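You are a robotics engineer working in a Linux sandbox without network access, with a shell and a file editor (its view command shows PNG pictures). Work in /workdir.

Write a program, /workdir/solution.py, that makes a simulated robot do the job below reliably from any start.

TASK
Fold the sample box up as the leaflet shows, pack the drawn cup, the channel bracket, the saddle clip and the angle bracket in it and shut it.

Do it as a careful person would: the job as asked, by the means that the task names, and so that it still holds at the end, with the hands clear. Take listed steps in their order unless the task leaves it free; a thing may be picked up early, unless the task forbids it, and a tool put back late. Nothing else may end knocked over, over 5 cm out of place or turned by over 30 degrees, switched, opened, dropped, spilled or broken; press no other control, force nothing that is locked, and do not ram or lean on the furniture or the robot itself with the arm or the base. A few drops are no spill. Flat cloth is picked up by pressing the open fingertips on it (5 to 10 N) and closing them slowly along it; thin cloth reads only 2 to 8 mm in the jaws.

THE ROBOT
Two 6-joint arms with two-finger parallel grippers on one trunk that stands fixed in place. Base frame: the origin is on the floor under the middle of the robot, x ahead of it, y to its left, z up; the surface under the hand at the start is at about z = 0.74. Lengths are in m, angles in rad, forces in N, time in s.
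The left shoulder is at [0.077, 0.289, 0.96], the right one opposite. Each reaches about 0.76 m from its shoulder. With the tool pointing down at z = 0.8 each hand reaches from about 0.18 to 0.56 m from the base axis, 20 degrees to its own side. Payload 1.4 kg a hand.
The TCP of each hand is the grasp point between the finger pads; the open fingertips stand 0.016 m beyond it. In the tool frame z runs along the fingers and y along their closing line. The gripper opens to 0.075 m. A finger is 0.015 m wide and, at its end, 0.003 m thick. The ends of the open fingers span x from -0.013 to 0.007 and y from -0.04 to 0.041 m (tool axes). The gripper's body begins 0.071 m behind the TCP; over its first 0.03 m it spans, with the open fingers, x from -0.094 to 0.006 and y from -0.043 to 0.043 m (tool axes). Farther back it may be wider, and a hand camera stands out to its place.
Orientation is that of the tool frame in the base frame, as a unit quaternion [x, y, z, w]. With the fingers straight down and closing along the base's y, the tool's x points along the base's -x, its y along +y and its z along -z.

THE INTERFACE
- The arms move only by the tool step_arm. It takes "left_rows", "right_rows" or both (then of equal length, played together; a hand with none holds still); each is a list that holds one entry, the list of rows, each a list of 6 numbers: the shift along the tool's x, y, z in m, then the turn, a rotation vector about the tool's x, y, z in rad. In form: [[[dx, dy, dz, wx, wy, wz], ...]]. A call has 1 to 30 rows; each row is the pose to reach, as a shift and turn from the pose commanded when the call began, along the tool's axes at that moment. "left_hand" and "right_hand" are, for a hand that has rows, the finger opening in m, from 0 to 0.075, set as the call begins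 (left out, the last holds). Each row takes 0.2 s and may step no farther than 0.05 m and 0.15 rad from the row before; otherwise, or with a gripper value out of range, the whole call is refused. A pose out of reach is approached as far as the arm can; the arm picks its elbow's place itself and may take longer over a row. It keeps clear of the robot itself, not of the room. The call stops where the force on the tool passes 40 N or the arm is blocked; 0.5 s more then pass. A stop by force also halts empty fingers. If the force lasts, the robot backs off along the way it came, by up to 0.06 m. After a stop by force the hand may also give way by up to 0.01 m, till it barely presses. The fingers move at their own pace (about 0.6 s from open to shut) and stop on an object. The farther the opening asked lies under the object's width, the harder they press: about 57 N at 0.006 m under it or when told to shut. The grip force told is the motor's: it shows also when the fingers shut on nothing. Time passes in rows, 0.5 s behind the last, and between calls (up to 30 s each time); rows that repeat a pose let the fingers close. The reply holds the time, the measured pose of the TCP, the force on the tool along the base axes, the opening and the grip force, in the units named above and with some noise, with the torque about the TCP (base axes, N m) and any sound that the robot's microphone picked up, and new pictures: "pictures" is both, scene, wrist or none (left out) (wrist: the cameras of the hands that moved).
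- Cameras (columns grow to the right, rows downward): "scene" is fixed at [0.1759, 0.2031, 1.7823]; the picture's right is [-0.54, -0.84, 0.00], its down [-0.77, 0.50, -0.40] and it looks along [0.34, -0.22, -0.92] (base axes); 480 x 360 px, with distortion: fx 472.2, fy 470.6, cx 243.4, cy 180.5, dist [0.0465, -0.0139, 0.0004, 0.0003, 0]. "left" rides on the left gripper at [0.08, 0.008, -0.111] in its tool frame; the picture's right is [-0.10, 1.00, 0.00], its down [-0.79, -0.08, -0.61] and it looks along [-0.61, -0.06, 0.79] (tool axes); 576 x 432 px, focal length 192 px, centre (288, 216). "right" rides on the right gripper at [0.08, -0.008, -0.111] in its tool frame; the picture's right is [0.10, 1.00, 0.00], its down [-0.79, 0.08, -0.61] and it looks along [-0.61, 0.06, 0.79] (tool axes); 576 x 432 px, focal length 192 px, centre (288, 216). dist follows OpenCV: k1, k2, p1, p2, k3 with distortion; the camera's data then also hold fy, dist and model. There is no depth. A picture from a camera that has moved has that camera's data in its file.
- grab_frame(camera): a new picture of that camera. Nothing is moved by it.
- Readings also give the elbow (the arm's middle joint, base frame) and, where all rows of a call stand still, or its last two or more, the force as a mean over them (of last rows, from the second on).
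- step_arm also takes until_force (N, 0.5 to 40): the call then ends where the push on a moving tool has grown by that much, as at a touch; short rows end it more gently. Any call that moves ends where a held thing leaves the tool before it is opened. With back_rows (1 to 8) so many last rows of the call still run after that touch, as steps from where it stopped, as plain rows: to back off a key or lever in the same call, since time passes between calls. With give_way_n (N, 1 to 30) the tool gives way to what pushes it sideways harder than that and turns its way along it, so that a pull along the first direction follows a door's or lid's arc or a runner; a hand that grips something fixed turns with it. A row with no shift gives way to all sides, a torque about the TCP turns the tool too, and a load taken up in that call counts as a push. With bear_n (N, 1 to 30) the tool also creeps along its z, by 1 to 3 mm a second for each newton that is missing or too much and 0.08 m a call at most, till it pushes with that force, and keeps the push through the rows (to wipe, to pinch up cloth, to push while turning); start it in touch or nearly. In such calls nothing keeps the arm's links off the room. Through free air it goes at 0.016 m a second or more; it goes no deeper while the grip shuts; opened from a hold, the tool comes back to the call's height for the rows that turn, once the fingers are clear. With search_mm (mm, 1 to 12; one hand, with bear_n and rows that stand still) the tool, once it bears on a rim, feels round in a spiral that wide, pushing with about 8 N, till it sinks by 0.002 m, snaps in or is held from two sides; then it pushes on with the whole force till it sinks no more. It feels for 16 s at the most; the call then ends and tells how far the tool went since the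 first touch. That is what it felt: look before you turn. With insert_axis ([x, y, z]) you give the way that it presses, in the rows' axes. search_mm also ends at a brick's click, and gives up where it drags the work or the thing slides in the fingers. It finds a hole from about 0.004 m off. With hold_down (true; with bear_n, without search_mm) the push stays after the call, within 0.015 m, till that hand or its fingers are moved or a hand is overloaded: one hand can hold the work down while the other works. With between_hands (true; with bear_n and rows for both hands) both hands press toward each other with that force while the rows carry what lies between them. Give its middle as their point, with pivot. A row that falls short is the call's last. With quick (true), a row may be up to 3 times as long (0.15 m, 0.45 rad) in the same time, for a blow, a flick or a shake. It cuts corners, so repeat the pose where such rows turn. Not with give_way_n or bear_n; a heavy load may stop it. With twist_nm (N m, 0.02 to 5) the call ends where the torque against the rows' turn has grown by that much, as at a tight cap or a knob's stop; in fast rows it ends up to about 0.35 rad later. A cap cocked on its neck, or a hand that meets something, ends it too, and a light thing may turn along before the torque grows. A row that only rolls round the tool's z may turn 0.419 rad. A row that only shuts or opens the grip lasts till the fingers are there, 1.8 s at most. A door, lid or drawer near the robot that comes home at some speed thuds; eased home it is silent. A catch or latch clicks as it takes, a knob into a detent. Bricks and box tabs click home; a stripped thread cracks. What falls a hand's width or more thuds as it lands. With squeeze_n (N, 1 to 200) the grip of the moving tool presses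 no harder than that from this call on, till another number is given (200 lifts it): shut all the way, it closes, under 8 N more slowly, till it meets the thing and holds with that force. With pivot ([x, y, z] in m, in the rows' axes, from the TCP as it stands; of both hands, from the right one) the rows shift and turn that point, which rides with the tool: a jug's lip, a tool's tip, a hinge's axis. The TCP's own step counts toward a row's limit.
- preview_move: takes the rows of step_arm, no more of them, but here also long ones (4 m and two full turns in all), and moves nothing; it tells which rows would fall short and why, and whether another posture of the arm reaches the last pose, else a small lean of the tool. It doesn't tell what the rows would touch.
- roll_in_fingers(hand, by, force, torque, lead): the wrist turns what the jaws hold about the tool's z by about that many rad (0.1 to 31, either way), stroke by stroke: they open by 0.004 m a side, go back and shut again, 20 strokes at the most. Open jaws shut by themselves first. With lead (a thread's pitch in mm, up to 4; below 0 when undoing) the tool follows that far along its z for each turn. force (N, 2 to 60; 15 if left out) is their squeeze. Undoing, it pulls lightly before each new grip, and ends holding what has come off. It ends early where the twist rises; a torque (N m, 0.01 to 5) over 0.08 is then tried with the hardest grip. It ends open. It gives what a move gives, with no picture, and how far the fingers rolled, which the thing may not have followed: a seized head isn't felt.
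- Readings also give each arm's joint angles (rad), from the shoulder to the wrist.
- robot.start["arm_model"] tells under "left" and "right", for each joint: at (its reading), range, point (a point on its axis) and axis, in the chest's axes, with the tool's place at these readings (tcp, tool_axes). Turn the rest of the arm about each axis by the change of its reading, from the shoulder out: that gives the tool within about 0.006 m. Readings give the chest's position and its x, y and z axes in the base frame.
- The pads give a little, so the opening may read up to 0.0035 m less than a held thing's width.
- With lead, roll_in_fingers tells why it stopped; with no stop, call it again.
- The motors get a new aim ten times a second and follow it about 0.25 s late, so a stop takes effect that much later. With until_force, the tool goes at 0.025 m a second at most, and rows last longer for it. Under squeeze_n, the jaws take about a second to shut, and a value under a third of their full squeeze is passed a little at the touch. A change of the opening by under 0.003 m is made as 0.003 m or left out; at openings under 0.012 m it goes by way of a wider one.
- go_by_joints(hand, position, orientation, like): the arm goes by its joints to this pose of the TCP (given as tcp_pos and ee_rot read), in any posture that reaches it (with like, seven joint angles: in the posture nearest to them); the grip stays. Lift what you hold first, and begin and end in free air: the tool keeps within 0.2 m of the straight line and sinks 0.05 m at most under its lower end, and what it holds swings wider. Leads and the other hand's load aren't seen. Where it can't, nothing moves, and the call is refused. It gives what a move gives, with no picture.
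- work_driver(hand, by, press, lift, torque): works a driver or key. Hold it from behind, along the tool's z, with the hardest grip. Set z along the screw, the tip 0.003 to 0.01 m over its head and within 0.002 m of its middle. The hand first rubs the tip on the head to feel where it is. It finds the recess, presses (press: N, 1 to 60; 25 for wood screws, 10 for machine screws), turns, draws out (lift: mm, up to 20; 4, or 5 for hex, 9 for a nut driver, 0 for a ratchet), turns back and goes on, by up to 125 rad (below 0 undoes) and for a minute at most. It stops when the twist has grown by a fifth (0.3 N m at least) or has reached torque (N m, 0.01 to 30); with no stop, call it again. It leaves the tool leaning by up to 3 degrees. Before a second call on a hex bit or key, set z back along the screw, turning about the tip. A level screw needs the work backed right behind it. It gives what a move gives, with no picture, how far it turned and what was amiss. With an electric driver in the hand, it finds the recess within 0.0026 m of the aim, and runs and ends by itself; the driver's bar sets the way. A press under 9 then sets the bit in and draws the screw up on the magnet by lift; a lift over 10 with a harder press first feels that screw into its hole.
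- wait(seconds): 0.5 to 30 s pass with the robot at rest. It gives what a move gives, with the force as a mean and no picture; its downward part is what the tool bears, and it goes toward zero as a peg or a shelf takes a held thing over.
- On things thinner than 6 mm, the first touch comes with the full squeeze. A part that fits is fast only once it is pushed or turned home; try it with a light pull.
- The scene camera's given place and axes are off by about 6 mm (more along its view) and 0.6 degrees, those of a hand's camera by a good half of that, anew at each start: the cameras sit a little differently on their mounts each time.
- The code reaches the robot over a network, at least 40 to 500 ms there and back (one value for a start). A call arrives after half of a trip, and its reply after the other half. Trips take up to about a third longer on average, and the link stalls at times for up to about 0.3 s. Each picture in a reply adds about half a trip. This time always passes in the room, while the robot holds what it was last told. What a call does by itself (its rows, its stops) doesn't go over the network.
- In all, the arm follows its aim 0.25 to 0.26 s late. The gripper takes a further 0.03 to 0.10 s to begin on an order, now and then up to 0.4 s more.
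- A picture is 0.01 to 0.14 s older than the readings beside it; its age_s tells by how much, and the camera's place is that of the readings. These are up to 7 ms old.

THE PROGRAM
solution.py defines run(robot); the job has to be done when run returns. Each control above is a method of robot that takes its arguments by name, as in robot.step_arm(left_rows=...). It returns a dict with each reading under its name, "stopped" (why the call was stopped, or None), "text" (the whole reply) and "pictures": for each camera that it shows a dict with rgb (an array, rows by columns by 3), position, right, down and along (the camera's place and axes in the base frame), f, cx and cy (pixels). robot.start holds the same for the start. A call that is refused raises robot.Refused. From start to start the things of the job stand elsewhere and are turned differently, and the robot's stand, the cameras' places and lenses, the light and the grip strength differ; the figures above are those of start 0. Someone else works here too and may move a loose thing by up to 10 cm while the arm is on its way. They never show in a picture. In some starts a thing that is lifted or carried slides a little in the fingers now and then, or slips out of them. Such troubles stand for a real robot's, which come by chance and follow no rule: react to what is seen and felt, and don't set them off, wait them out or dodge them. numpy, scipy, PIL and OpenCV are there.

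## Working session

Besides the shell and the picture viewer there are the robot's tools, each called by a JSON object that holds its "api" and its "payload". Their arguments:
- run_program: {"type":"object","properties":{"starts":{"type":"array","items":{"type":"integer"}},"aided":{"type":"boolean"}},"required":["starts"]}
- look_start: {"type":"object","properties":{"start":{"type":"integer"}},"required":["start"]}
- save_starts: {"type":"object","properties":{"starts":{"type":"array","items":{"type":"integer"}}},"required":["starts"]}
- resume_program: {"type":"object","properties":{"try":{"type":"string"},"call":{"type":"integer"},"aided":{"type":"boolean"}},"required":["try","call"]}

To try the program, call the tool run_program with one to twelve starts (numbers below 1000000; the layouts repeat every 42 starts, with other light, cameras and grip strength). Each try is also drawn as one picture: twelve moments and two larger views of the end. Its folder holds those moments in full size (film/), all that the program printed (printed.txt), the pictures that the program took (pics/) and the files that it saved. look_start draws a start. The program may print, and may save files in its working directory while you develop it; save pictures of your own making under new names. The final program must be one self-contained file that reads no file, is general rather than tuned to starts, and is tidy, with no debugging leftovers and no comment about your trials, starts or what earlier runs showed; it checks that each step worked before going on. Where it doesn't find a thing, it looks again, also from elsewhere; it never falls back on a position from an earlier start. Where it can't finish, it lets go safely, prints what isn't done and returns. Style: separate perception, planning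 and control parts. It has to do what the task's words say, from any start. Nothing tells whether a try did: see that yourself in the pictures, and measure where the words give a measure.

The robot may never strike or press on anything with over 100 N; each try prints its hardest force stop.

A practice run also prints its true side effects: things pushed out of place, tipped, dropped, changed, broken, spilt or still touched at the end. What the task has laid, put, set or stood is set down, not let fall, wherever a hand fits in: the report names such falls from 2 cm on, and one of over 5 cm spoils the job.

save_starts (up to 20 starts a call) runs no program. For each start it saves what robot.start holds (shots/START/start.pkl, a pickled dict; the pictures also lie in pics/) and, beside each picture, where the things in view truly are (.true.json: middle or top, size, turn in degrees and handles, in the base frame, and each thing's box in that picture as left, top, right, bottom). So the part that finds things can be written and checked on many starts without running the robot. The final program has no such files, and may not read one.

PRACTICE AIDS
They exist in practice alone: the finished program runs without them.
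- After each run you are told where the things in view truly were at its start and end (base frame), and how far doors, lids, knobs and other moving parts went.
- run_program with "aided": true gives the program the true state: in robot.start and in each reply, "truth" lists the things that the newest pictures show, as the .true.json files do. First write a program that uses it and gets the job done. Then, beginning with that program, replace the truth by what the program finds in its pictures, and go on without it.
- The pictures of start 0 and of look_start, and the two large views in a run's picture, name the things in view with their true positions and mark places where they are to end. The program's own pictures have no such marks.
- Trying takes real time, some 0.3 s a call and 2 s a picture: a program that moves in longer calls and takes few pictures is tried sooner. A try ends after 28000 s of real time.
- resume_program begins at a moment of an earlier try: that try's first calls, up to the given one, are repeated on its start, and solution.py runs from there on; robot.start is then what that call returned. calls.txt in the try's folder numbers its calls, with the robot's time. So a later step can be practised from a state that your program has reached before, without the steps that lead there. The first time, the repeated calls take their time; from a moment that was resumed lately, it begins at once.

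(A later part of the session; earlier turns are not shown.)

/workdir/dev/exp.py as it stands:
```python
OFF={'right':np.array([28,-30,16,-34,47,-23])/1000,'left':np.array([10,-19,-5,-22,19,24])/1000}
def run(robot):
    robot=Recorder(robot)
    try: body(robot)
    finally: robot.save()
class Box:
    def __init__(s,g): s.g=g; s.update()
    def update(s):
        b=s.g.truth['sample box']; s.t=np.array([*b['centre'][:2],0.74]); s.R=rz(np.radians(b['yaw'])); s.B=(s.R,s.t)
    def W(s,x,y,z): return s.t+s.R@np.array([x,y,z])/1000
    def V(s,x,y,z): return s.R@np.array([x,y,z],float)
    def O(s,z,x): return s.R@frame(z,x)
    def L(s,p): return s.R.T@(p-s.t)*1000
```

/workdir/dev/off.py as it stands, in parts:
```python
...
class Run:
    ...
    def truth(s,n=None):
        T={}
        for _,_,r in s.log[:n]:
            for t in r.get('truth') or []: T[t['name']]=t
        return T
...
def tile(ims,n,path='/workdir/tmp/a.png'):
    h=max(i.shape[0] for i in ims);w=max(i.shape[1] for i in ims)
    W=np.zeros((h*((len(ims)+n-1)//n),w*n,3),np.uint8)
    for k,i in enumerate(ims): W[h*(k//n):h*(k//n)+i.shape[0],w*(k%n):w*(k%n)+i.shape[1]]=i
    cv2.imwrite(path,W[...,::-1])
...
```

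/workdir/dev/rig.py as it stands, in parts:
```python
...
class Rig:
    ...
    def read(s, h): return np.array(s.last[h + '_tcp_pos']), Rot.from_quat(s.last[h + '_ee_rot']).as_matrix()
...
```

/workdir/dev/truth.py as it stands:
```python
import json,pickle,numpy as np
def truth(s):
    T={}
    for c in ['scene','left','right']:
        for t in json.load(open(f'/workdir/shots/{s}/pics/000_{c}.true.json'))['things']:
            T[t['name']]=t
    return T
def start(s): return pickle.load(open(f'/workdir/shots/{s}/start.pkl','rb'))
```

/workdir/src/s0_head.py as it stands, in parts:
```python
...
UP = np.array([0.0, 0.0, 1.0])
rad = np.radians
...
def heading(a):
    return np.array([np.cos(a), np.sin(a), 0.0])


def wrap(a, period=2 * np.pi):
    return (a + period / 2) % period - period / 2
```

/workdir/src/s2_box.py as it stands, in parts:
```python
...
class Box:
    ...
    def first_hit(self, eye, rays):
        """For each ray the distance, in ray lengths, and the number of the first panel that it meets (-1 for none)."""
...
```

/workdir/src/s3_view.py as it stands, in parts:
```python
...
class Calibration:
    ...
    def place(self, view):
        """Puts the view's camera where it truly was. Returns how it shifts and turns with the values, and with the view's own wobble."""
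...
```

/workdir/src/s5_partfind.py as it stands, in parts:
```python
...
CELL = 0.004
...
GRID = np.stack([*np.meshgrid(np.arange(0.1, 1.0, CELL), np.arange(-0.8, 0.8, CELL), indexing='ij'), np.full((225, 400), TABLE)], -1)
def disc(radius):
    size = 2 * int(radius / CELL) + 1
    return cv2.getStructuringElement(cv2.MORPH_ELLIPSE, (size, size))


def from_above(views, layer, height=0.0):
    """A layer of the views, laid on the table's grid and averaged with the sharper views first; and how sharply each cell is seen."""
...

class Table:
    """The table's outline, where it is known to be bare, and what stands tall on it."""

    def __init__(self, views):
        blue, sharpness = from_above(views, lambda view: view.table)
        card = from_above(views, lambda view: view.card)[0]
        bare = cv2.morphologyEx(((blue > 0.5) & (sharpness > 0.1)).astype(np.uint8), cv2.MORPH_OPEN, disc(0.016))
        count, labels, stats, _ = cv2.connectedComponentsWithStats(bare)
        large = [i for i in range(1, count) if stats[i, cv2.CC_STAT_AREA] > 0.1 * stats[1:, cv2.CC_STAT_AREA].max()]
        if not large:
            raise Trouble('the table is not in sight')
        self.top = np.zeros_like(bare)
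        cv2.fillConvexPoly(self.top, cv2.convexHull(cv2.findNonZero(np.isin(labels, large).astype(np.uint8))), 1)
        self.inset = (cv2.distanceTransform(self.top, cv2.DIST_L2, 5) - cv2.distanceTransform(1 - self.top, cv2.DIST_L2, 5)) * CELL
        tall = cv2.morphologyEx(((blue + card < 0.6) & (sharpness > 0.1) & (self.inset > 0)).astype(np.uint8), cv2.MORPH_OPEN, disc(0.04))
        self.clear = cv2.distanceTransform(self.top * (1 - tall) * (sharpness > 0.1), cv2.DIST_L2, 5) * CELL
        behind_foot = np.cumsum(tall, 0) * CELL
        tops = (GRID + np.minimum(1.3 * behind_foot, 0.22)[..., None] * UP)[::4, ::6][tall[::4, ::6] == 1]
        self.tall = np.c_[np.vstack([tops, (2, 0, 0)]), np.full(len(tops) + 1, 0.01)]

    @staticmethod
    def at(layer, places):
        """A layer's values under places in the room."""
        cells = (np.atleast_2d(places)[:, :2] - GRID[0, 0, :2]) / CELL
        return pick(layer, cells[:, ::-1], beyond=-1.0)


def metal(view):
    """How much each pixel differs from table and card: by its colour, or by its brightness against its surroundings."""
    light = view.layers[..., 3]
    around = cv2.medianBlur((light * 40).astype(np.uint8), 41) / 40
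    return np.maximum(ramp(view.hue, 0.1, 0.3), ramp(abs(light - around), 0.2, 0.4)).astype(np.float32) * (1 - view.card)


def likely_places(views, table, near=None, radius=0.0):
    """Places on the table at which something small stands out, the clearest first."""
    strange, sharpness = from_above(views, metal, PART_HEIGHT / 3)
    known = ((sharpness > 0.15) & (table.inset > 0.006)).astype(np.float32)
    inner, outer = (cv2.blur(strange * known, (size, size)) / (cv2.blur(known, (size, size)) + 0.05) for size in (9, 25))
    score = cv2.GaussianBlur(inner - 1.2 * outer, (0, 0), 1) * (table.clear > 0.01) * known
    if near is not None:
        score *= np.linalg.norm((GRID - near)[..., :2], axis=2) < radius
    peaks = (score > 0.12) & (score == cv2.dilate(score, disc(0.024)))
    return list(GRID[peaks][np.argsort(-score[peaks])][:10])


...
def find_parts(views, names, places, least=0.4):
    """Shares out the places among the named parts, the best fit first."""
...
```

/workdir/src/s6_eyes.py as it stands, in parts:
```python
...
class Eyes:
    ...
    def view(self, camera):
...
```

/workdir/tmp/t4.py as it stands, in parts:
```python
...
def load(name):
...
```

```bash
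cd /workdir; cat dev/off.py; cat mk.sh; cat dev/resume.py; ls runs | tail -20; ls runs/048_start0; ls tmp; sed -n 1,108p dev/rig.py
```

```text
import glob,pickle,time,os,sys
for f in sorted(glob.glob('/workdir/src/s[0-8]*.py')): exec(open(f).read())
np.set_printoptions(precision=2,suppress=True,linewidth=190)
class Run:
    def __init__(s,name):
        s.dir=sorted(glob.glob(f'/workdir/runs/{name}*'))[-1]; s.log,s.dump=pickle.load(open(s.dir+'/log.pkl','rb'))
        s.files={c:sorted(glob.glob(f'{s.dir}/pics/*_{c}.png'),key=lambda f:int(os.path.basename(f).split('_')[0])) for c in ('scene','left','right')}
        s.first={c:int(os.path.basename(f[0]).startswith('000')) if f else 0 for c,f in s.files.items()}
    def truth(s,n=None):
        T={}
        for _,_,r in s.log[:n]:
            for t in r.get('truth') or []: T[t['name']]=t
        return T
    def view(s,cam,i,cal=None):
        n,q,tint,balls,*dr=s.dump['views'][cam,i]; shot=dict(s.log[n-1][2]['pictures'][cam]); shot['rgb']=cv2.imread(s.files[cam][i-1+s.first[cam]])[...,::-1].copy()
        v=View(cam,shot,tint,q,dr[0] if dr else np.zeros(6)); v.index=i; v.n=n
        if cal: cal.place(v)
        v.mask(np.vstack([b[:-6 if h==cam else None] for h,b in balls.items()])); return v
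def mkbox(d): return Box(d['middle'],d['yaw'],d['mirror'],d['folds'])
def mkcal(d): c=Calibration(); c.values=d['values'].copy(); return c
def tile(ims,n,path='/workdir/tmp/a.png'):
    h=max(i.shape[0] for i in ims);w=max(i.shape[1] for i in ims)
    W=np.zeros((h*((len(ims)+n-1)//n),w*n,3),np.uint8)
    for k,i in enumerate(ims): W[h*(k//n):h*(k//n)+i.shape[0],w*(k%n):w*(k%n)+i.shape[1]]=i
    cv2.imwrite(path,W[...,::-1])
def overlay(v,box,sc=1.5):
    im=cv2.resize(v.rgb,None,fx=sc,fy=sc,interpolation=cv2.INTER_CUBIC); im=(im*(0.6+0.4*cv2.resize(v.free,im.shape[1::-1]))[...,None]).astype('uint8'); e=BoxEdges(v,box,4)
    for (x,y),a,w in zip((e.pixel+.5)*sc,e.agreement(1.8),e.weight):
        if w>0: cv2.circle(im,(int(x),int(y)),1,(0,255,0) if a>0.5 else (255,0,0),-1)
    return im
cd /workdir; cat dev/base.py dev/rec.py dev/body.py dev/rig.py dev/exp.py dev/ops.py dev/$1.py > solution.py
if [ -n "$2" ]; then python3 dev/resume.py $2 $3 >> solution.py; fi
python3 dev/dry.py 40 2>&1 | uniq | head -${4:-14}
"""resume.py RUN INDEX: prints the RESUME line for that call of the run's own log, and stores the reply for the dry run."""
import sys,glob,base64
exec(open('/workdir/dev/base.py').read())
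log,states=pickle.load(open(glob.glob(f'/workdir/runs/{sys.argv[1]}*')[0]+'/log.pkl','rb')); n=int(sys.argv[2])
if states: st=states[n]
else:
    r=log[0][2]; cmd={h:(np.array(r[h+'_tcp_pos']),Rot.from_quat(r[h+'_ee_rot']).as_matrix()) for h in SIDE}; truth={}
    for nm,k,r in log[:n+1]:
        truth.update({t['name']:t for t in r.get('truth') or []})
        for h in SIDE:
            if h+'_rows' in k: d=np.array(k[h+'_rows'][0][-1]); p,R=cmd[h]; cmd[h]=(p+R@d[:3],R@rv(d[3:]))
    st=dict(cmd=cmd,truth=truth)
pickle.dump((log[n][2],st),open('/workdir/tmp/resume.pkl','wb'))
print('RESUME=%r'%base64.b64encode(pickle.dumps(st,2)).decode())
034_start40
035_start40
036_start40
037_start40
038_start40
039_start40
040_start40
041_start40
042_start40
043_start40
044_start40
045_start40
046_start0
046_start13
046_start26
046_start40
047_start40
048_start0
048_start13
048_start26
calls.txt
film
film.png
log.pkl
notes.txt
pics
printed.txt
solution.py
a.png
b.png
cal.pkl
cal.py
cal2.py
caldata.pkl
dev.py
fr.py
hs.py
k.py
lay.py
log.pkl
mos.py
rect.py
rect0.npy
rect3.npy
rect4.npy
resume.pkl
t1.py
t2.py
t3.py
t4.py
t5.py
t6.py
top.py
v.py
DRY = False
LAG = np.array([0.004, 0.013, 0.010, 0.009, 0.008, 0.007])
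FLEX = np.array([0.0, 0.0016, 0.003, 0.004, 0.0, 0.0])
KP = np.array([80.0, 80, 80, 10, 10, 10])
TIP = np.array([0.0, 0.0, 0.016])
def weight_torque(h, q):
    def energy(q):
        p, R, j = fk(h, q)
        return 9.81 * (0.735 * j[0][2] + 1.225 * j[1][2] + 0.725 * j[2][2] + 0.635 * j[3][2] + 0.7 * (p + R @ [-0.04, 0, -0.09])[2])
    u = energy(q)
    return np.array([0, *[(u - energy(q + 1e-4 * e)) / 1e-4 for e in np.eye(6)[1:4]], 0, 0])
class Rig:
    def __init__(s, robot, offsets):
        s.r = robot; s.last = robot.start; s.off = offsets; s.pt = {h: TIP for h in SIDE}
        s.cmd = {h: s.read(h) for h in SIDE}; s.goal = {h: (*s.tip(h), np.zeros(3)) for h in SIDE}
        s.dir = {h: np.zeros(6) for h in SIDE}; s.qgoal = {h: s.joints(h) for h in SIDE}; s.trim = {h: np.zeros(6) for h in SIDE}
        s.truth = {}; s.trace = []; s.label = ''; s.gap = {h: s.last[h + '_finger_gap'] for h in SIDE}; s.note(s.last)
    def read(s, h): return np.array(s.last[h + '_tcp_pos']), Rot.from_quat(s.last[h + '_ee_rot']).as_matrix()
    def joints(s, h): return np.delete(s.last[h + '_joint angles'], 2)
    def error(s, h, q): return s.off[h] + FLEX * weight_torque(h, q)
    def tip(s, h):
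        q = s.joints(h); p, R, _ = fk(h, q + s.error(h, q))
        return p + s.read(h)[0] - fk(h, q)[0] + R @ s.pt[h], R
    def point(s, h, pt):
        p, R, F = s.goal[h]; pt = np.asarray(pt, float); s.goal[h] = (p + R @ (pt - s.pt[h]), R, F); s.pt[h] = pt
    def want(s, h, p, R):
        q, reach, margin = ik(h, p - R @ s.pt[h], R)
        if DRY and (reach < 0.002 or margin < 0.0): print('!! reach', s.label, h, round(reach, 2), round(margin, 1), np.argmin(np.minimum(q - LO, HI - q)))
        return q - s.error(h, q)
    def path(s, h, way, step, turn):
        p0, R0, F0 = s.goal[h]; out = []
        for p, R, *F in way:
            p = np.asarray(p, float); w = logr(R0.T @ R); F = np.asarray(F[0], float) if F else np.zeros(3)
            n = max(1, int(np.ceil(max(np.linalg.norm(p - p0) / step, np.linalg.norm(w) / turn, np.linalg.norm(F - F0) / 3) - 1e-6)))
            out += [(p0 + (p - p0) * k / n, R0 @ rv(w * k / n), F0 + (F - F0) * k / n) for k in range(1, n + 1)]
            p0, R0, F0 = p, R, F
        return out
    def move(s, ways, step=0.035, turn=0.11, gaps={}, hold=0, **kw):
        paths = {h: s.path(h, w, step, turn) for h, w in ways.items()}
        n = max(map(len, paths.values())) + hold
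        cmds = {}; qs = {h: [s.qgoal[h]] * n for h in SIDE}
        for h, P in paths.items():
            cmds[h] = []; qs[h] = []
            for p, R, F in P + [P[-1]] * (n - len(P)):
                q = s.want(h, p, R)
                s.dir[h] = np.clip(s.dir[h] + (q - s.qgoal[h]) / 0.003, -1, 1); s.qgoal[h] = q; qs[h].append(q)
                cmds[h].append(fk(h, q + LAG * s.dir[h] + s.trim[h] + (jac(h, q, s.pt[h])[:3].T @ F / KP if F.any() else 0))[:2])
            s.goal[h] = P[-1]
        s.gap.update(gaps)
        fine = {h: [] for h in cmds}; prev = dict(s.cmd)
        for i in range(n):
            k = max(int(max(np.linalg.norm(C[i][0] - prev[h][0]) / 0.048, np.linalg.norm(logr(prev[h][1].T @ C[i][1])) / 0.14)) + 1 for h, C in cmds.items())
            if k > 2: print('!! jump', k, i)
            for h, C in cmds.items():
                (p0, R0), (p, R) = prev[h], C[i]; prev[h] = C[i]
                fine[h] += [(p0 + (p - p0) * j / k, R0 @ rv(logr(R0.T @ R) * j / k)) for j in range(1, k + 1)]
        cmds = fine
        BB = [[arm_balls(h, qs[h][i], s.gap[h]) for h in SIDE] for i in range(n)]
        if DRY: s.trace += [({h: BB[i][j] for j, h in enumerate(SIDE) if h in ways}, s.label) for i in range(n)]
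        d = [balls_apart(*b) for b in BB]; sh = min(shelf_gap(x[6:]) for b in BB for x in b)
        if min(d) < 0.03 or sh < 0.02: DRY and print('!! near', np.argmin(d), n, round(min(d), 3), 'shelf', round(sh, 3))
        pics = kw.pop('pictures', None)
        n = len(next(iter(cmds.values())))
        for i in range(0, n, 30):
            a = dict(kw)
            for h, C in cmds.items():
                p0, R0 = s.cmd[h]
                a[h + '_rows'] = [[[float(v) for v in (*(R0.T @ (p - p0)), *logr(R0.T @ R))] for p, R in C[i:i + 30]]]
                s.cmd[h] = C[i:i + 30][-1]
                if h in gaps and i == 0: a[h + '_hand'] = gaps[h]
            if pics and i + 30 >= n: a['pictures'] = pics
            s.last = s.r.step_arm(**a); s.note(s.last)
            if s.last['stopped']:
                print('STOP', s.last['stopped'])
                for h in cmds: s.cmd[h] = s.read(h); s.goal[h] = (*s.tip(h), np.zeros(3)); s.qgoal[h] = s.joints(h)
                raise SystemError('stopped')
                break
        return s.last
    def settle(s, h, tol=0.0012, tries=3):
        for _ in range(tries):
            if np.linalg.norm(s.tip(h)[0] - s.goal[h][0]) < tol: break
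            e = s.qgoal[h] - s.joints(h); big = abs(e) > 0.0012
            flip = big & (e * s.dir[h] < 0)
            s.trim[h] = s.trim[h] + np.where(big & ~flip & (abs(s.dir[h]) > 0.9), e, 0)
            s.dir[h] = np.where(big, np.sign(e), s.dir[h])
            s.move({h: [s.goal[h]]})
        s.trim[h] = s.trim[h] * 0.5
    def lack(s, h, axes=np.eye(3)):
        """Force along the given axes that would bring the tip to its goal."""
        J = jac(h, s.joints(h), s.pt[h])[:3]; C = J / KP @ J.T; D = np.atleast_2d(axes)
        return np.linalg.solve(D @ C @ D.T, D @ (s.goal[h][0] - s.tip(h)[0]))
    def note(s, r):
        s.seen = {}
        for l in r['text'].split('\n'):
            if (l != 'taken' and not l.startswith(('left', 'right', 'chest', 'clock', 'stops so'))) or 'reach' in l or 'sound' in l or 'hear' in l: print('   >', l[:150])
        for t in r.get('truth', []) or []:
            s.truth[t['name']] = t; s.seen[t['name']] = t
    def show(s, h, label='', box=None):
        p, R = s.tip(h); d = (p - s.goal[h][0]) * 1000
        if box is not None: d = box[0].T @ d; p = box[0].T @ (p - box[1])
        old = getattr(s, 'told', {}); s.told = old
        short = {''.join(w[0] for w in k[11:].split()): round(t['now']) for k, t in s.seen.items() if 'now' in t and abs(t['now'] - old.get(k, 0)) > 1.4 and not old.update({k: t['now']})}
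        short = ' '.join(f'{k}={v}' for k, v in sorted(short.items()))
        b = s.seen.get('sample box')
        bs = (*b['centre'], b['yaw'], b['tilt']) if b else getattr(s, 'bs', None)
        f = lambda v: ','.join(f'{x:.0f}' for x in v)
        if getattr(s, 'quiet', 0): return short and label in ('released', 'off') and print(short, end='; ')
        print(label, h[0], f"t{s.last['clock']:.0f}", 'tip', f(p * 1000), 'err', f(d), 'gap', round(s.last[h + '_finger_gap'] * 1000, 1), round(s.last[h + '_grasp_force']), short or '', bs if bs != getattr(s, 'bs', None) else ''); s.bs = bs
```

```bash
cd /workdir; for r in runs/03[0-9]_start40 runs/04[0-5]_start40; do echo $r $(wc -l < $r/calls.txt) $(tail -1 $r/calls.txt | cut -c1-80); done; cat runs/048_start0/notes.txt | head -40; cat tmp/t4.py tmp/t6.py; ls shots | wc -l
```

```text
runs/030_start40 344 344 642.9 s step_arm
runs/031_start40 330 330 633.1 s step_arm
runs/032_start40 396 396 767.1 s step_arm
runs/033_start40 389 389 751.9 s step_arm
runs/034_start40 396 396 776.6 s step_arm
runs/035_start40 439 439 1655.8 s step_arm
runs/036_start40 375 375 761.2 s step_arm
runs/037_start40 375 375 761.4 s step_arm
runs/038_start40 376 376 759.8 s step_arm
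runs/039_start40 380 380 766.9 s step_arm
runs/040_start40 386 386 773.5 s step_arm
runs/041_start40 388 388 774.9 s step_arm
runs/042_start40 381 381 769.2 s step_arm
runs/043_start40 381 381 768.5 s step_arm
runs/044_start40 381 381 769.1 s step_arm
runs/045_start40 382 382 770.4 s step_arm
[2 t4] anchor [ -7.207   5.214 -10.84    4.812  -1.617  -9.146] [ -3.207  -3.786 -10.84    4.812  -1.617  -5.146]
[4 t9] anchor [  1.793 -10.786  -3.84    0.812   0.383   1.854] [  1.793 -10.786  -3.84    0.812   0.383   1.854]
[9 t13] left 0.26 True [  0.94 147.49] [-11. -14. -39.  35. -19. -74.] [-2.  3. -6.  2. -2. -2.]
[11 t18] left 0.47 True [ 0.89 56.9 ] [ 3.  1.  3.  1. -5. -1.] [-2.  1. -4.  1. -4.  1.]
[13 t21] left 0.82 True [  0.93 122.85] [-4.  9. -5.  3.  2. -8.] [-0. -1. -2.  1. -0.  0.]
[15 t26] left 0.72 True [ 0.9  79.48] [  1. -11.  19. -11.   2.  -4.] [-0. -3.  3. -5. -4.  1.]
[17 t30] left 0.26 True [  0.94 177.31] [-4.  0.  4. -8. -1. -1.] [ 1.  1.  2.  2. -2.  3.]
[19 t34] left 0.41 True [  0.93 164.29] [ 5.  4.  0. -3.  7.  8.] [ 2. -4. -6.  2.  3.  3.]
[21 t38] left 0.36 True [  0.95 114.66] [ 4.  6. -9.  6. -4.  5.] [ 1.  0. -5. -7.  5.  4.]
[23 t41] left 1.05 True [  0.96 141.66] [-1.  2.  2. -4.  3. -2.] [ 1.  2.  3. -9. -1.  1.]
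[25 t45] left 0.53 True [  0.94 110.17] [ 2. -0. -1. -3. -2. -2.] [-3. -3.  6. -8. -2. -3.]
[28 t52] right 0.32 True [  0.95 153.14] [-18. -60.  75. -45. -24.  43.] [-3.  4. -7.  1. -5. -4.]
[30 t58] right 0.46 True [ 0.94 51.01] [12. -1. -2.  1. -5.  7.] [ -1.   3. -10.  10.  -9.   4.]
[32 t61] right 0.62 True [  0.98 103.68] [-4.  8. -6. 11. -2. -7.] [-7.  1.  2.  3. -7. -5.]
[34 t66] right 0.71 True [  0.96 104.38] [ 11.   2. -19.  28.   1.  -6.] [-2. -4. -0.  1. -3. -1.]
[36 t69] right 0.29 True [  0.97 126.64] [-7.  6.  3. -7.  0. -2.] [  1.  -5.  10. -10.  -2.   2.]
[38 t74] right 0.51 True [  0.95 103.52] [ -2.  18. -30.  25.   2.  -1.] [ 5. -5.  2. -1. -3. -0.]
[40 t78] right 0.46 True [  0.97 111.26] [  7.  -2.  13. -15.   6.   8.] [ -5.  -5.  -3. -11.  -1.  -3.]
[42 t81] right 0.96 True [  0.97 171.68] [-2.  2. -1. -1.  2. -3.] [-2. -3.  9. -6. -0. -1.]
[44 t85] right 0.52 True [  0.96 166.55] [  8. -12.  16. -14.   2.   7.] [ 1. -6.  7. -9.  4.  3.]
[45 t89] box err [0.1 6.9] 0.78 wobble [1.6 1.  0.8 0.9 1.3 0.7]
[45 t89] cal [-21.8 -10.4  -0.2  14.9 -19.3 -20.6  -0.    1.3  -5.2   4.    0.4   0.1  -2.2 -20.9  14.8 -20.7 -28.5  35.8  -2.2  -0.    0.3   1.   -3.5   1.   -5.3  -0.9   6.9   3.5   5.6   2.4   0.   -0.8  -1.2
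   4.9   0.2   1. ]
[76 t154] cpu 9
exec(open('dev/off.py').read())
def load(name):
    r=Run(name); b,c,L,_=r.dump['cal']; b=mkbox(b); cal=mkcal(c); V=[]
    for cam,i,q,w,k in L:
        v=r.view(cam,i,cal); v.wobble=w; v.kept=k; V.append(v)
    K=[v for v in V if v.kept]
    for _ in range(2): b=fit_box(K,b,cal,(5,3,3),shift=0.03,wobble=0.002,calibrate=True)
    TT=r.truth(45); d=np.array(TT['sample box lid flap']['centre'])-TT['sample box inner wall']['centre']; yaw=np.arctan2(d[1],d[0])-np.pi/2*b.mirror
    g=lambda t:(b.middle+rz(b.yaw-yaw)@((np.array(t['centre'])-TT['sample box']['centre'])*[1,1,0]),rad(t['yaw'])+b.yaw-yaw)
    return r,b,cal,V,g
if __name__=='__main__':
  ims=[]
  for n in ('drawn cup','channel bracket','saddle clip','angle bracket'):
    row=[]
    for name in ('047_start40','048_start0','048_start13'):
        r,b,cal,V,g=load(name)
        for m,cam,i,q in r.dump['parts']:
            if m!=n: continue
            v=r.view(cam,i,cal); p,yaw=g(r.truth(v.n)[n]); u=v.project((p+[0,0,.009])[None])[0]
            row.append(cv2.resize(cv2.getRectSubPix(v.rgb,(84,84),tuple(u)),None,fx=3,fy=3,interpolation=cv2.INTER_CUBIC))
    ims+=(row[::max(1,len(row)//6)]+row)[:6]
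  tile(ims,6)
__name__='x'; exec(open('tmp/t4.py').read())
ims=[]
def err(P,p,yaw): return f"{P.name[:3]} {P.match:.2f} {np.linalg.norm((P.middle-p)[:2])*1000:.0f}mm {np.degrees(wrap(P.yaw-yaw,P.shape.period)):.0f}d"
for name in ('047_start40','048_start0','048_start13','048_start26'):
    r,b,cal,V,g=load(name)
    for v in V: cal.place(v)
    t0=time.time(); tb=Table(V); pl=likely_places(V,tb); t1=time.time(); F=find_parts(V,SHAPES,pl,0); T=r.truth(45)
    print(name,len(pl),[err(P,*g(T[n])) for n,P in F.items()],round(t1-t0,1),round(time.time()-t1,1))
    im=np.dstack([from_above(V,lambda v:v.rgb[...,k].astype('f4'))[0] for k in range(3)]).astype('uint8'); im[abs(tb.inset)<0.005]=(255,255,0); im[(tb.clear>0)&(tb.clear<0.005)]=(255,0,255)
    for p in pl: cv2.circle(im,tuple(((p-GRID[0,0])[[1,0]]/CELL).astype(int)),10,(255,0,0))
    ims.append(cv2.resize(im[::-1,::-1],None,fx=1.5,fy=1.5))
    out={}
    for m,cam,i,q in r.dump['parts']:
        v=r.view(cam,i,cal); p,yaw=g(r.truth(v.n)[m]); pl=likely_places([v],tb,p,0.04)
        if not pl: out.setdefault(m,[]).append('none'); continue
        A={n:match_part([v],n,pl[0]) for n in SHAPES}
        out.setdefault(m,[]).append(err(A[m],p,yaw)[4:]+f" ({max(A[n].match for n in A if n!=m):.2f})")
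    for m,o in out.items(): print('   ',m[:5],o)
tile(ims,2)
42
```

View /workdir/start0/pics/000_scene.png

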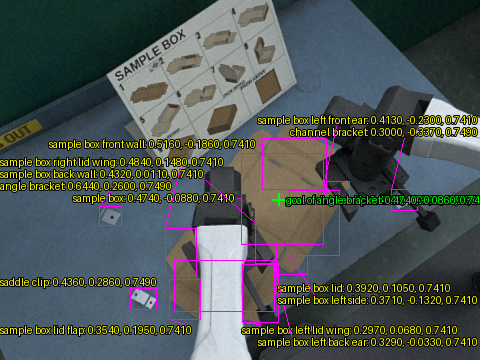

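```bash
cd /workdir; cat tmp/lay.py | head -30; python3 - <<'E'
import json,glob,numpy as np
for s in range(42):
    T={}
    for f in glob.glob(f'shots/{s}/pics/*.true.json'):
        d=json.load(open(f))
        for t in (d if isinstance(d,list) else d.get('things',d)): T[t['name']]=t
    if s==0: print(list(T)); print(T['sample box'])
    b=T['sample box']; o=f"{s:2d} box {b['centre'][0]*100:.0f},{b['centre'][1]*100:.0f} y{b['yaw']:.0f} |"
    for n in T:
        if not n.startswith('sample box') and 'goal' not in n: o+=f" {n[:3]} {T[n]['centre'][0]*100:.0f},{T[n]['centre'][1]*100:.0f}"
    print(o)
E
```

```text
exec(open('dev/base.py').read());exec(open('dev/truth.py').read())
from collections import defaultdict
D=defaultdict(list)
for s in range(42):
    T=truth(s); b=T['sample box']; c=np.array(b['centre']); R=rz(np.radians(b['yaw']))
    for n,t in T.items():
        if n.startswith('sample box '):
            for k in ['centre','pivot','handles','top']:
                if k in t: D[n,k].append(R.T@(np.array(t[k]).reshape(-1,3)[0]-c))
            if 'axis' in t: D[n,'axis'].append(R.T@t['axis']/1000); D[n,'so'].append(np.array([*t['shut_open'],0])/1000)
for n in sorted({k[0] for k in D}):
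    print(n[11:],*[f"{k[1]} {(np.mean(v,0)*1000).round(1)}" for k,v in D.items() if k[0]==n],len(D.get((n,'centre'),[])))
for s in range(0,42,4):
    d=start(s)
    for h in ['left','right']:
        c=d['pictures'][h]; R=Rot.from_quat(d[h+'_ee_rot']).as_matrix()
        print(s,h,(R.T@(c['position']-d[h+'_tcp_pos'])).round(4),(R.T@c['along']).round(3),(R.T@c['right']).round(3),c['f'],c['cx'],c['cy'],c['rgb'].shape,c.get('dist'),d[h+'_tcp_pos'])
['sample box', 'drawn cup', 'sample box inside', 'channel bracket', 'saddle clip', 'angle bracket', 'sample box left lid wing', 'sample box lid', 'sample box lid flap', 'sample box left back ear', 'sample box back wall', 'sample box left side', 'sample box right lid wing', 'sample box left front ear', 'sample box right back ear', 'sample box front wall']
{'name': 'sample box', 'centre': [0.474, -0.088, 0.741], 'size': [0.173, 0.163, 0.003], 'yaw': 23.0, 'tilt': 0, 'foot_top_z': [0.74, 0.743], 'box': [150, 170, 262, 242]}
 0 box 47,-9 y23 | dra 48,-42 cha 30,-34 sad 44,29 ang 64,26
 1 box 38,-4 y19 | dra 34,-41 cha 31,-28 sad 59,39 ang 37,36
 2 box 43,6 y-13 | dra 42,-28 cha 59,-12 sad 31,40 ang 57,50
 3 box 36,-8 y11 | dra 52,-34 cha 25,-31 sad 54,16 ang 29,43
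 4 box 49,-12 y-2 | dra 50,-36 cha 31,-27 sad 52,28 ang 36,21
 5 box 49,2 y22 | dra 41,-24 cha 32,-15 sad 59,31 ang 42,41
 6 box 46,15 y171 | dra 37,-28 cha 62,-19 sad 36,36 ang 56,38
 7 box 41,8 y1 | dra 40,-19 cha 49,-30 sad 37,52 ang 54,42
 8 box 42,-4 y167 | dra 56,-31 cha 70,-28 sad 51,25 ang 42,34
 9 box 39,9 y174 | dra 38,-30 cha 60,-8 sad 50,49 ang 38,39
10 box 45,3 y-163 | dra 32,-17 cha 44,-40 sad 64,30 ang 40,44
11 box 28,4 y162 | dra 42,-36 cha 40,-21 sad 24,32 ang 34,44
12 box 50,12 y-180 | dra 37,-24 cha 56,-33 sad 32,31 ang 47,43
13 box 51,2 y133 | dra 43,-31 cha 60,-31 sad 40,22 ang 52,36
14 box 52,3 y-171 | dra 37,-27 cha 32,-8 sad 40,33 ang 65,26
15 box 42,-4 y9 | dra 25,-2 cha 42,-39 sad 34,36 ang 48,33
16 box 45,-1 y-19 | dra 50,-42 cha 76,-23 sad 36,24 ang 71,21
17 box 52,6 y-179 | dra 38,-24 cha 30,-7 sad 53,39 ang 36,38
18 box 46,4 y-8 | dra 65,-2 cha 50,-27 sad 34,39 ang 54,60
19 box 46,13 y160 | dra 45,-35 cha 32,-35 sad 28,27 ang 28,38
20 box 44,-2 y-9 | dra 48,-26 cha 59,-24 sad 40,38 ang 33,33
21 box 32,-0 y14 | dra 40,-31 cha 31,-26 sad 28,42 ang 20,46
22 box 47,3 y-162 | dra 33,-46 cha 42,-38 sad 58,28 ang 31,25
23 box 45,2 y173 | dra 51,-35 cha 63,-21 sad 71,31 ang 54,34
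24 box 47,-8 y-18 | dra 43,-44 cha 63,-35 sad 45,36 ang 55,38
25 box 42,13 y14 | dra 60,-19 cha 50,-16 sad 56,48 ang 42,57
26 box 50,-2 y-5 | dra 75,-25 cha 56,-30 sad 65,36 ang 42,32
27 box 42,-11 y18 | dra 28,-32 cha 24,-24 sad 30,29 ang 39,38
28 box 46,-12 y28 | dra 62,-32 cha 28,-19 sad 25,30 ang 50,21
29 box 36,-9 y-29 | dra 27,-33 cha 35,-36 sad 30,21 ang 51,37
30 box 37,-3 y18 | dra 38,-38 cha 31,-25 sad 52,32 ang 50,20
31 box 47,7 y13 | dra 40,-33 cha 28,-23 sad 25,30 ang 46,46
32 box 42,-6 y-11 | dra 51,-34 cha 40,-37 sad 28,21 ang 35,31
33 box 38,-1 y-165 | dra 43,-41 cha 28,-25 sad 61,30 ang 53,43
34 box 42,6 y-25 | dra 35,-24 cha 50,-23 sad 33,30 ang 32,44
35 box 42,-3 y17 | dra 63,-23 cha 30,-25 sad 33,36 ang 52,28
36 box 50,0 y16 | dra 64,-21 cha 40,-23 sad 64,25 ang 65,33
37 box 50,4 y13 | dra 35,-31 cha 29,7 sad 28,43 ang 28,32
38 box 43,5 y171 | dra 44,-35 cha 35,-30 sad 64,35 ang 38,37
39 box 46,-14 y18 | dra 39,-40 cha 57,-45 sad 50,20 ang 62,17
40 box 41,-3 y-6 | dra 38,-36 cha 32,-32 sad 37,36 ang 49,40
41 box 46,0 y-28 | dra 63,-26 cha 70,-27 sad 47,39 ang 59,39
```

```bash
cd /workdir; for r in 0{24,25,26,27,28,29,30}; do echo "== $r $(grep -c . runs/${r}_start40/printed.txt) $(grep -A3 '^def body' runs/${r}_start40/solution.py | tail -2 | cut -c1-110 | tr '\n' ' ')"; done; f=$(grep -l "rim.*>" runs/0*_start40/printed.txt | tail -1); echo $f; cut -c1-130 $f | head -40; echo; cut -c1-120 runs/045_start40/printed.txt | head -20
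```

```text
== 024 39     g=G=Rig(robot,OFF); b=Box(g); W,O=b.W,b.O; h='right'     drag(g,b,np.array([0.385,-0.05,0.74]),0) 
== 025 51     g=G=Rig(robot,OFF); b=Box(g); W,O=b.W,b.O; h='right'     drag(g,b,np.array([0.385,-0.05,0.74]),0) 
== 026 27     g=G=Rig(robot,OFF); b=Box(g); W,O=b.W,b.O; h='right'     drag(g,b,np.array([0.385,-0.05,0.74]),0) 
== 027 22     g=G=Rig(robot,OFF); b=Box(g); W,O=b.W,b.O; h='right'     g.quiet=1;drag(g,b,np.array([0.385,-0.05,0.74]),0) 
== 028 21     g=G=Rig(robot,OFF); b=Box(g); W,O=b.W,b.O; h='right'     g.quiet=1;drag(g,b,np.array([0.385,-0.05,0.74]),0) 
== 029 159     g=G=robot.attach(Rig(robot,OFF)); b=Box(g); W,O=b.W,b.O     h='right'; g.point(h,TIP); R=O([0,0,-1],[-1,0,0]); P=W(0,-77.5,54) 
== 030 15     g=G=robot.attach(Rig(robot,OFF)); b=Box(g); W,O=b.W,b.O     h='left';g.point(h,TIP) 
runs/028_start40/printed.txt
rbe=-1 rfe=-1 rs=83; lbe=-41 lfe=-41 ls=94; lfe=87 ls=88; rfe=88; fw=15 iw=8 rfe=88 wt=8; rim8>26 f3.0 r t286 tip -6,-72,72 err -1
rim25>43 f3.0 r t287 tip -6,-70,71 err -1,-1,4 gap 59.8 1 iw=15 wt=18 
rim33>51 f3.7 r t288 tip -7,-69,70 err -2,-2,5 gap 59.8 2 iw=17 wt=20 
rim37>55 f5.7 r t289 tip -6,-66,69 err -1,-0,5 gap 59.8 2 iw=19 lfe=94 wt=24 
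rim43>61 f6.4 r t290 tip -7,-64,67 err -2,1,5 gap 59.8 2 rfe=93 wt=31 
rim51>69 f7.1 r t291 tip -6,-61,62 err -1,3,3 gap 59.8 0 rfe=95 wt=45 
rim64>82 f7.1 r t292 tip -6,-60,57 err -1,3,2 gap 59.4 0 rfe=98 wt=60 
rim78>95 f7.1 r t293 tip -6,-60,53 err -1,2,2 gap 59.4 0 lfe=92 rs=86 wt=72 
released r t300 tip -6,-133,101 err -1,-0,-0 gap 59.4 0 fw=52 iw=8 lfe=87 rfe=88 rs=83 wt=40 
up r t304 tip -5,-57,67 err -0,-2,1 gap 35.3 0 fw=88 iw=11 lfe=90 rfe=93 wt=54 
z56 F2.0 r t305 tip -5,-87,59 err -0,-4,1 gap 35.3 0 fw=90 iw=16 rfe=98 wt=65 
z48 F2.5 r t306 tip -5,-86,53 err -0,-3,3 gap 35.3 0 iw=18 rs=87 wt=74 
z40 F3.8 r t307 tip -6,-84,42 err -1,-1,0 gap 35.3 0 iw=19 ls=89 rfe=94 rs=90 wt=92 
z32 F3.8 r t308 tip -5,-83,37 err -0,0,4 gap 35.6 0 wt=96 
z24 F5.2 r t310 tip -5,-83,29 err -0,0,3 gap 35.6 1 iw=30 wt=98 
z24 F6.5 r t310 tip -5,-83,25 err 0,1,-1 gap 35.6 2 iw=36 rfe=92 
gap F6.2 r t312 tip -4,-84,21 err 1,-1,-1 gap 26.3 2 iw=52 
gap F5.8 r t313 tip -4,-82,21 err 1,1,-1 gap 19.4 26 fw=89 iw=68 rfe=90 wt=93 
pinch r t315 tip -4,-80,21 err 1,-1,1 gap 8.6 50 iw=109 wt=71 
down r t317 tip -4,-80,20 err 1,-2,0 gap 8.6 49  
off r t320 tip -2,-82,90 err 3,-4,0 gap 29.5 0 iw=103 wt=76 

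vblock l t702 tip 1,87,40 err 1,4,1 gap 69.8 1 l=55 rbe=90 (0.39, -0.033, 0.741, 0.0, 0)
above r t706 tip -0,-26,183 err -0,0,-0 gap 59.8 0  (0.39, -0.034, 0.741, 0.0, 0)
66 r t708 tip -1,-42,107 err -1,0,-2 gap 59.8 0 l=65 
(66, 116) r t710 tip 2,-21,102 err 2,3,1 gap 59.8 0  (0.391, -0.033, 0.741, 0.0, 0)
(66, 100) r t711 tip 2,-7,94 err 2,2,-0 gap 60.1 1 lf=89 
(66, 87) r t713 tip 1,5,88 err 1,2,-1 gap 60.1 2 bw=87 l=69 lf=113 
(71, 87) r t714 tip 1,2,82 err 1,3,0 gap 60.5 2 l=74 
(76, 87) r t715 tip 1,0,75 err 1,3,0 gap 60.1 2 l=78 
(80, 87) r t716 tip 1,-1,70 err 1,3,1 gap 60.5 3 l=82 
open r t717 tip 1,-6,70 err 1,-1,1 gap 74.9 0 lf=93 (0.39, -0.041, 0.741, 0.0, 0)
flat r t719 tip 1,-10,50 err 1,-2,-4 gap 74.9 0 l=94 lf=86 
up r t721 tip 1,-26,119 err 1,-0,-0 gap 74.9 0  
away l t723 tip 1,185,138 err 1,1,-0 gap 69.5 0  
down r t727 tip -7,-58,48 err -7,-5,-7 gap 0.0 40  
free r t739 tip -0,-54,124 err -0,-1,0 gap 0.0 40  
free l t770 tip 3,192,141 err 3,1,3 gap 69.5 0  
```

```bash
cd /workdir; python3 - <<'E'
import re
p='src/s5_partfind.py'; s=open(p).read()
a=s.index('class Table:'); b=s.index('def metal(view):')
s=s[:a]+'''def best_border(distance, evidence):
    """The distance beyond which the evidence sums highest, and that sum."""
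    bins = np.arange(-1, 1, CELL)
    beyond = np.cumsum(np.histogram(distance, bins, weights=evidence)[0][::-1])[::-1]
    return bins[beyond.argmax()], beyond.max()


class Table:
    """The table's near and side edges, and spheres that cover what stands tall on it."""

    def __init__(self, views, box):
        blue, sharpness = from_above(views, lambda view: view.table)
        top = np.minimum(blue + from_above(views, lambda view: view.card)[0], 1)
        evidence = (2 * top - 1) * (sharpness > 0.1)
        ahead = (GRID[..., 0] < 0.55) & (abs(GRID[..., 1]) < 0.5)
        borders = {yaw: best_border(GRID[ahead] @ heading(yaw), evidence[ahead]) for yaw in rad(np.arange(-25, 25, 0.5))}
        yaw = max(borders, key=lambda yaw: borders[yaw][1])
        self.normals = np.array([heading(yaw + turn) for turn in (0, np.pi / 2, -np.pi / 2)])
        strip = abs(GRID @ self.normals[0] - borders[yaw][0] - 0.15) < 0.15
        self.limits = np.array([borders[yaw][0]] + [best_border(GRID[strip] @ normal, evidence[strip])[0] for normal in self.normals[1:]])

        blank = box.first_hit(UP * 9, (GRID - UP * 9).reshape(-1, 3))[1].reshape(blue.shape) >= 0
        covered = (blue < 0.5) & (sharpness > 0.1) & (self.inset(GRID) > 0.02) & ~blank
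        covered = cv2.morphologyEx(covered.astype(np.uint8), cv2.MORPH_OPEN, disc(0.04))
        tops = (GRID + np.minimum(1.3 * CELL * np.cumsum(covered, 0), 0.22)[..., None] * UP)[::4, ::6][covered[::4, ::6] == 1]
        self.tall = np.c_[np.vstack([tops, (2, 0, 0)]), np.full(len(tops) + 1, 0.01)]
        self.open = (cv2.dilate(covered, disc(0.01)) == 0) & (self.inset(GRID) > 0.012)

    def inset(self, places):
        """How far places lie within the table's edges."""
        return (places @ self.normals.T - self.limits).min(-1)


'''+s[b:]
s=s.replace('''    known = ((sharpness > 0.15) & (table.inset > 0.006)).astype(np.float32)''','''    known = ((sharpness > 0.15) & table.open).astype(np.float32)''')
s=s.replace('''cv2.GaussianBlur(inner - 1.2 * outer, (0, 0), 1) * (table.clear > 0.01) * known''','''cv2.GaussianBlur(inner - 1.2 * outer, (0, 0), 1) * known''')
open(p,'w').write(s)
E
cat > tmp/t6.py <<'E'
__name__='x'; exec(open('tmp/t4.py').read())
ims=[]
def err(P,p,yaw): return f"{P.name[:3]} {P.match:.2f} {np.linalg.norm((P.middle-p)[:2])*1000:.0f}mm {np.degrees(wrap(P.yaw-yaw,P.shape.period)):.0f}d"
for name in ('047_start40','048_start0','048_start13','048_start26'):
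    r,b,cal,V,g=load(name)
    for v in V: cal.place(v)
    t0=time.time(); tb=Table(V,b); pl=likely_places(V,tb); t1=time.time(); F=find_parts(V,SHAPES,pl,0); T=r.truth(45)
    print(name,len(pl),[err(P,*g(T[n])) for n,P in F.items()],round(t1-t0,1),round(time.time()-t1,1),tb.limits,tb.normals[0],len(tb.tall))
    im=np.dstack([from_above(V,lambda v:v.rgb[...,k].astype('f4'))[0] for k in range(3)]).astype('uint8'); im[abs(tb.inset(GRID))<0.003]=(255,255,0); im[cv2.morphologyEx(tb.open.astype('uint8'),cv2.MORPH_GRADIENT,np.ones((2,2)))>0]=(255,0,255)
    for p in pl: cv2.circle(im,tuple(((p-GRID[0,0])[[1,0]]/CELL).astype(int)),10,(255,0,0))
    ims.append(cv2.resize(im[::-1,::-1],None,fx=1.5,fy=1.5))
tile(ims,2)
E
python3 tmp/t6.py
```

```text
047_start40 10 ['sad 0.78 0mm -1d', 'ang 0.72 1mm -3d', 'dra 0.70 2mm 3d', 'cha 0.63 3mm -1d'] 1.3 4.9 [ 0.25 -0.62 -0.58] [1.   0.01 0.  ] 428
048_start0 10 ['cha 0.75 1mm 1d', 'sad 0.73 0mm 0d', 'ang 0.70 2mm 0d', 'dra 0.68 1mm 0d'] 1.0 4.5 [ 0.24 -0.62 -0.58] [1.   0.03 0.  ] 400
048_start13 10 ['sad 0.81 1mm -0d', 'dra 0.74 2mm -2d', 'cha 0.61 7mm -1d', 'ang 0.52 500mm -82d'] 0.9 5.4 [ 0.28 -0.62 -0.58] [ 1.   -0.03  0.  ] 337
048_start26 10 ['ang 0.87 1mm -1d', 'dra 0.77 3mm 1d', 'cha 0.72 3mm -1d', 'sad 0.63 0mm 0d'] 0.9 5.0 [ 0.35 -0.62 -0.58] [1.   0.02 0.  ] 271
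```

View /workdir/tmp/a.png

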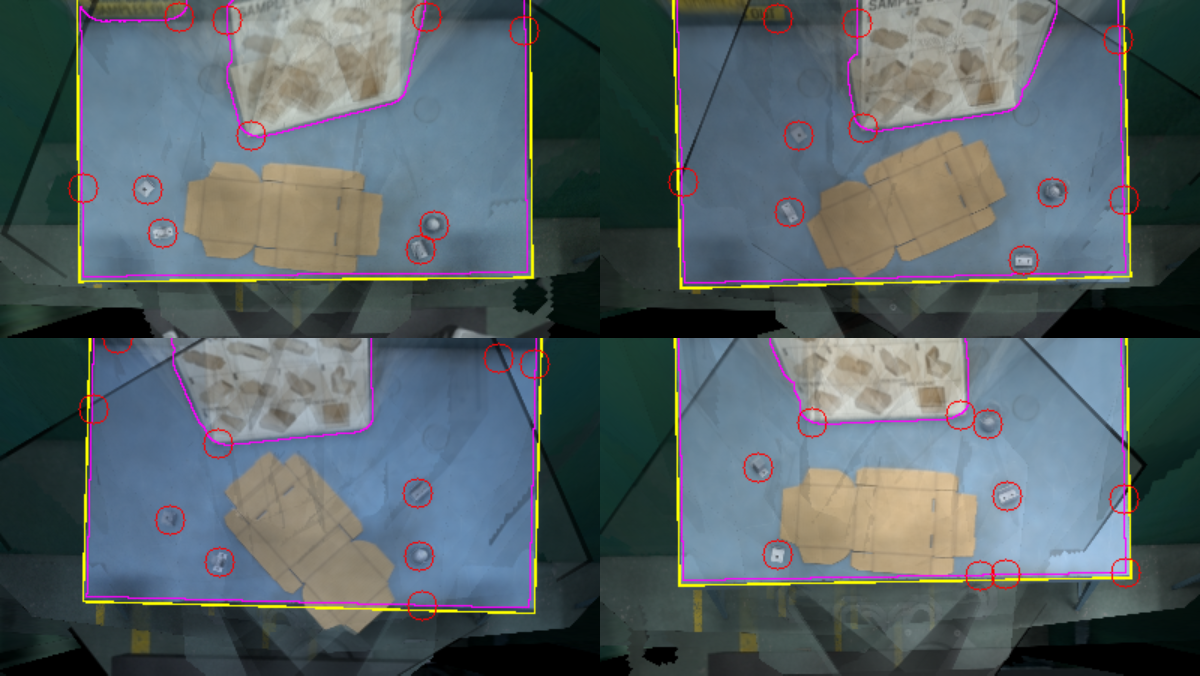

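```bash
cd /workdir; python3 - <<'E'
p='src/s5_partfind.py'; s=open(p).read()
s=s.replace('''        covered = cv2.morphologyEx(covered.astype(np.uint8), cv2.MORPH_OPEN, disc(0.04))
''','''        covered &= cv2.dilate(cv2.erode(covered.astype(np.uint8), disc(0.04)), disc(0.07)) == 1
''')
s=s.replace('''[::4, ::6][covered[::4, ::6] == 1]''','''[::4, ::6][covered[::4, ::6]]''')
s=s.replace('''        self.open = (cv2.dilate(covered, disc(0.01)) == 0) & (self.inset(GRID) > 0.012)''','''        self.open = (cv2.dilate(covered.astype(np.uint8), disc(0.01)) == 0) & (self.inset(GRID) > 0.016) & (GRID[..., 0] < 0.88)''')
s=s.replace('''cv2.GaussianBlur(inner - 1.2 * outer, (0, 0), 1) * known
''','''cv2.GaussianBlur(inner - 1.2 * outer, (0, 0), 1) * known * cv2.erode(table.open.astype(np.uint8), disc(0.008))
''')
open(p,'w').write(s)
E
python3 tmp/t6.py
```

```text
047_start40 9 ['sad 0.78 0mm -1d', 'ang 0.72 1mm -3d', 'dra 0.70 2mm 3d', 'cha 0.63 3mm -1d'] 1.0 4.3 [ 0.25 -0.62 -0.58] [1.   0.01 0.  ] 438
048_start0 6 ['cha 0.75 1mm 1d', 'sad 0.73 0mm 0d', 'ang 0.70 2mm 0d', 'dra 0.68 1mm 0d'] 1.1 3.8 [ 0.24 -0.62 -0.58] [1.   0.03 0.  ] 408
048_start13 7 ['sad 0.81 1mm -0d', 'dra 0.74 2mm -2d', 'cha 0.61 7mm -1d', 'ang 0.47 1mm 2d'] 1.0 4.6 [ 0.28 -0.62 -0.58] [ 1.   -0.03  0.  ] 345
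048_start26 9 ['ang 0.87 1mm -1d', 'dra 0.77 3mm 1d', 'cha 0.72 3mm -1d', 'sad 0.63 0mm 0d'] 1.0 6.1 [ 0.35 -0.62 -0.58] [1.   0.02 0.  ] 273
```

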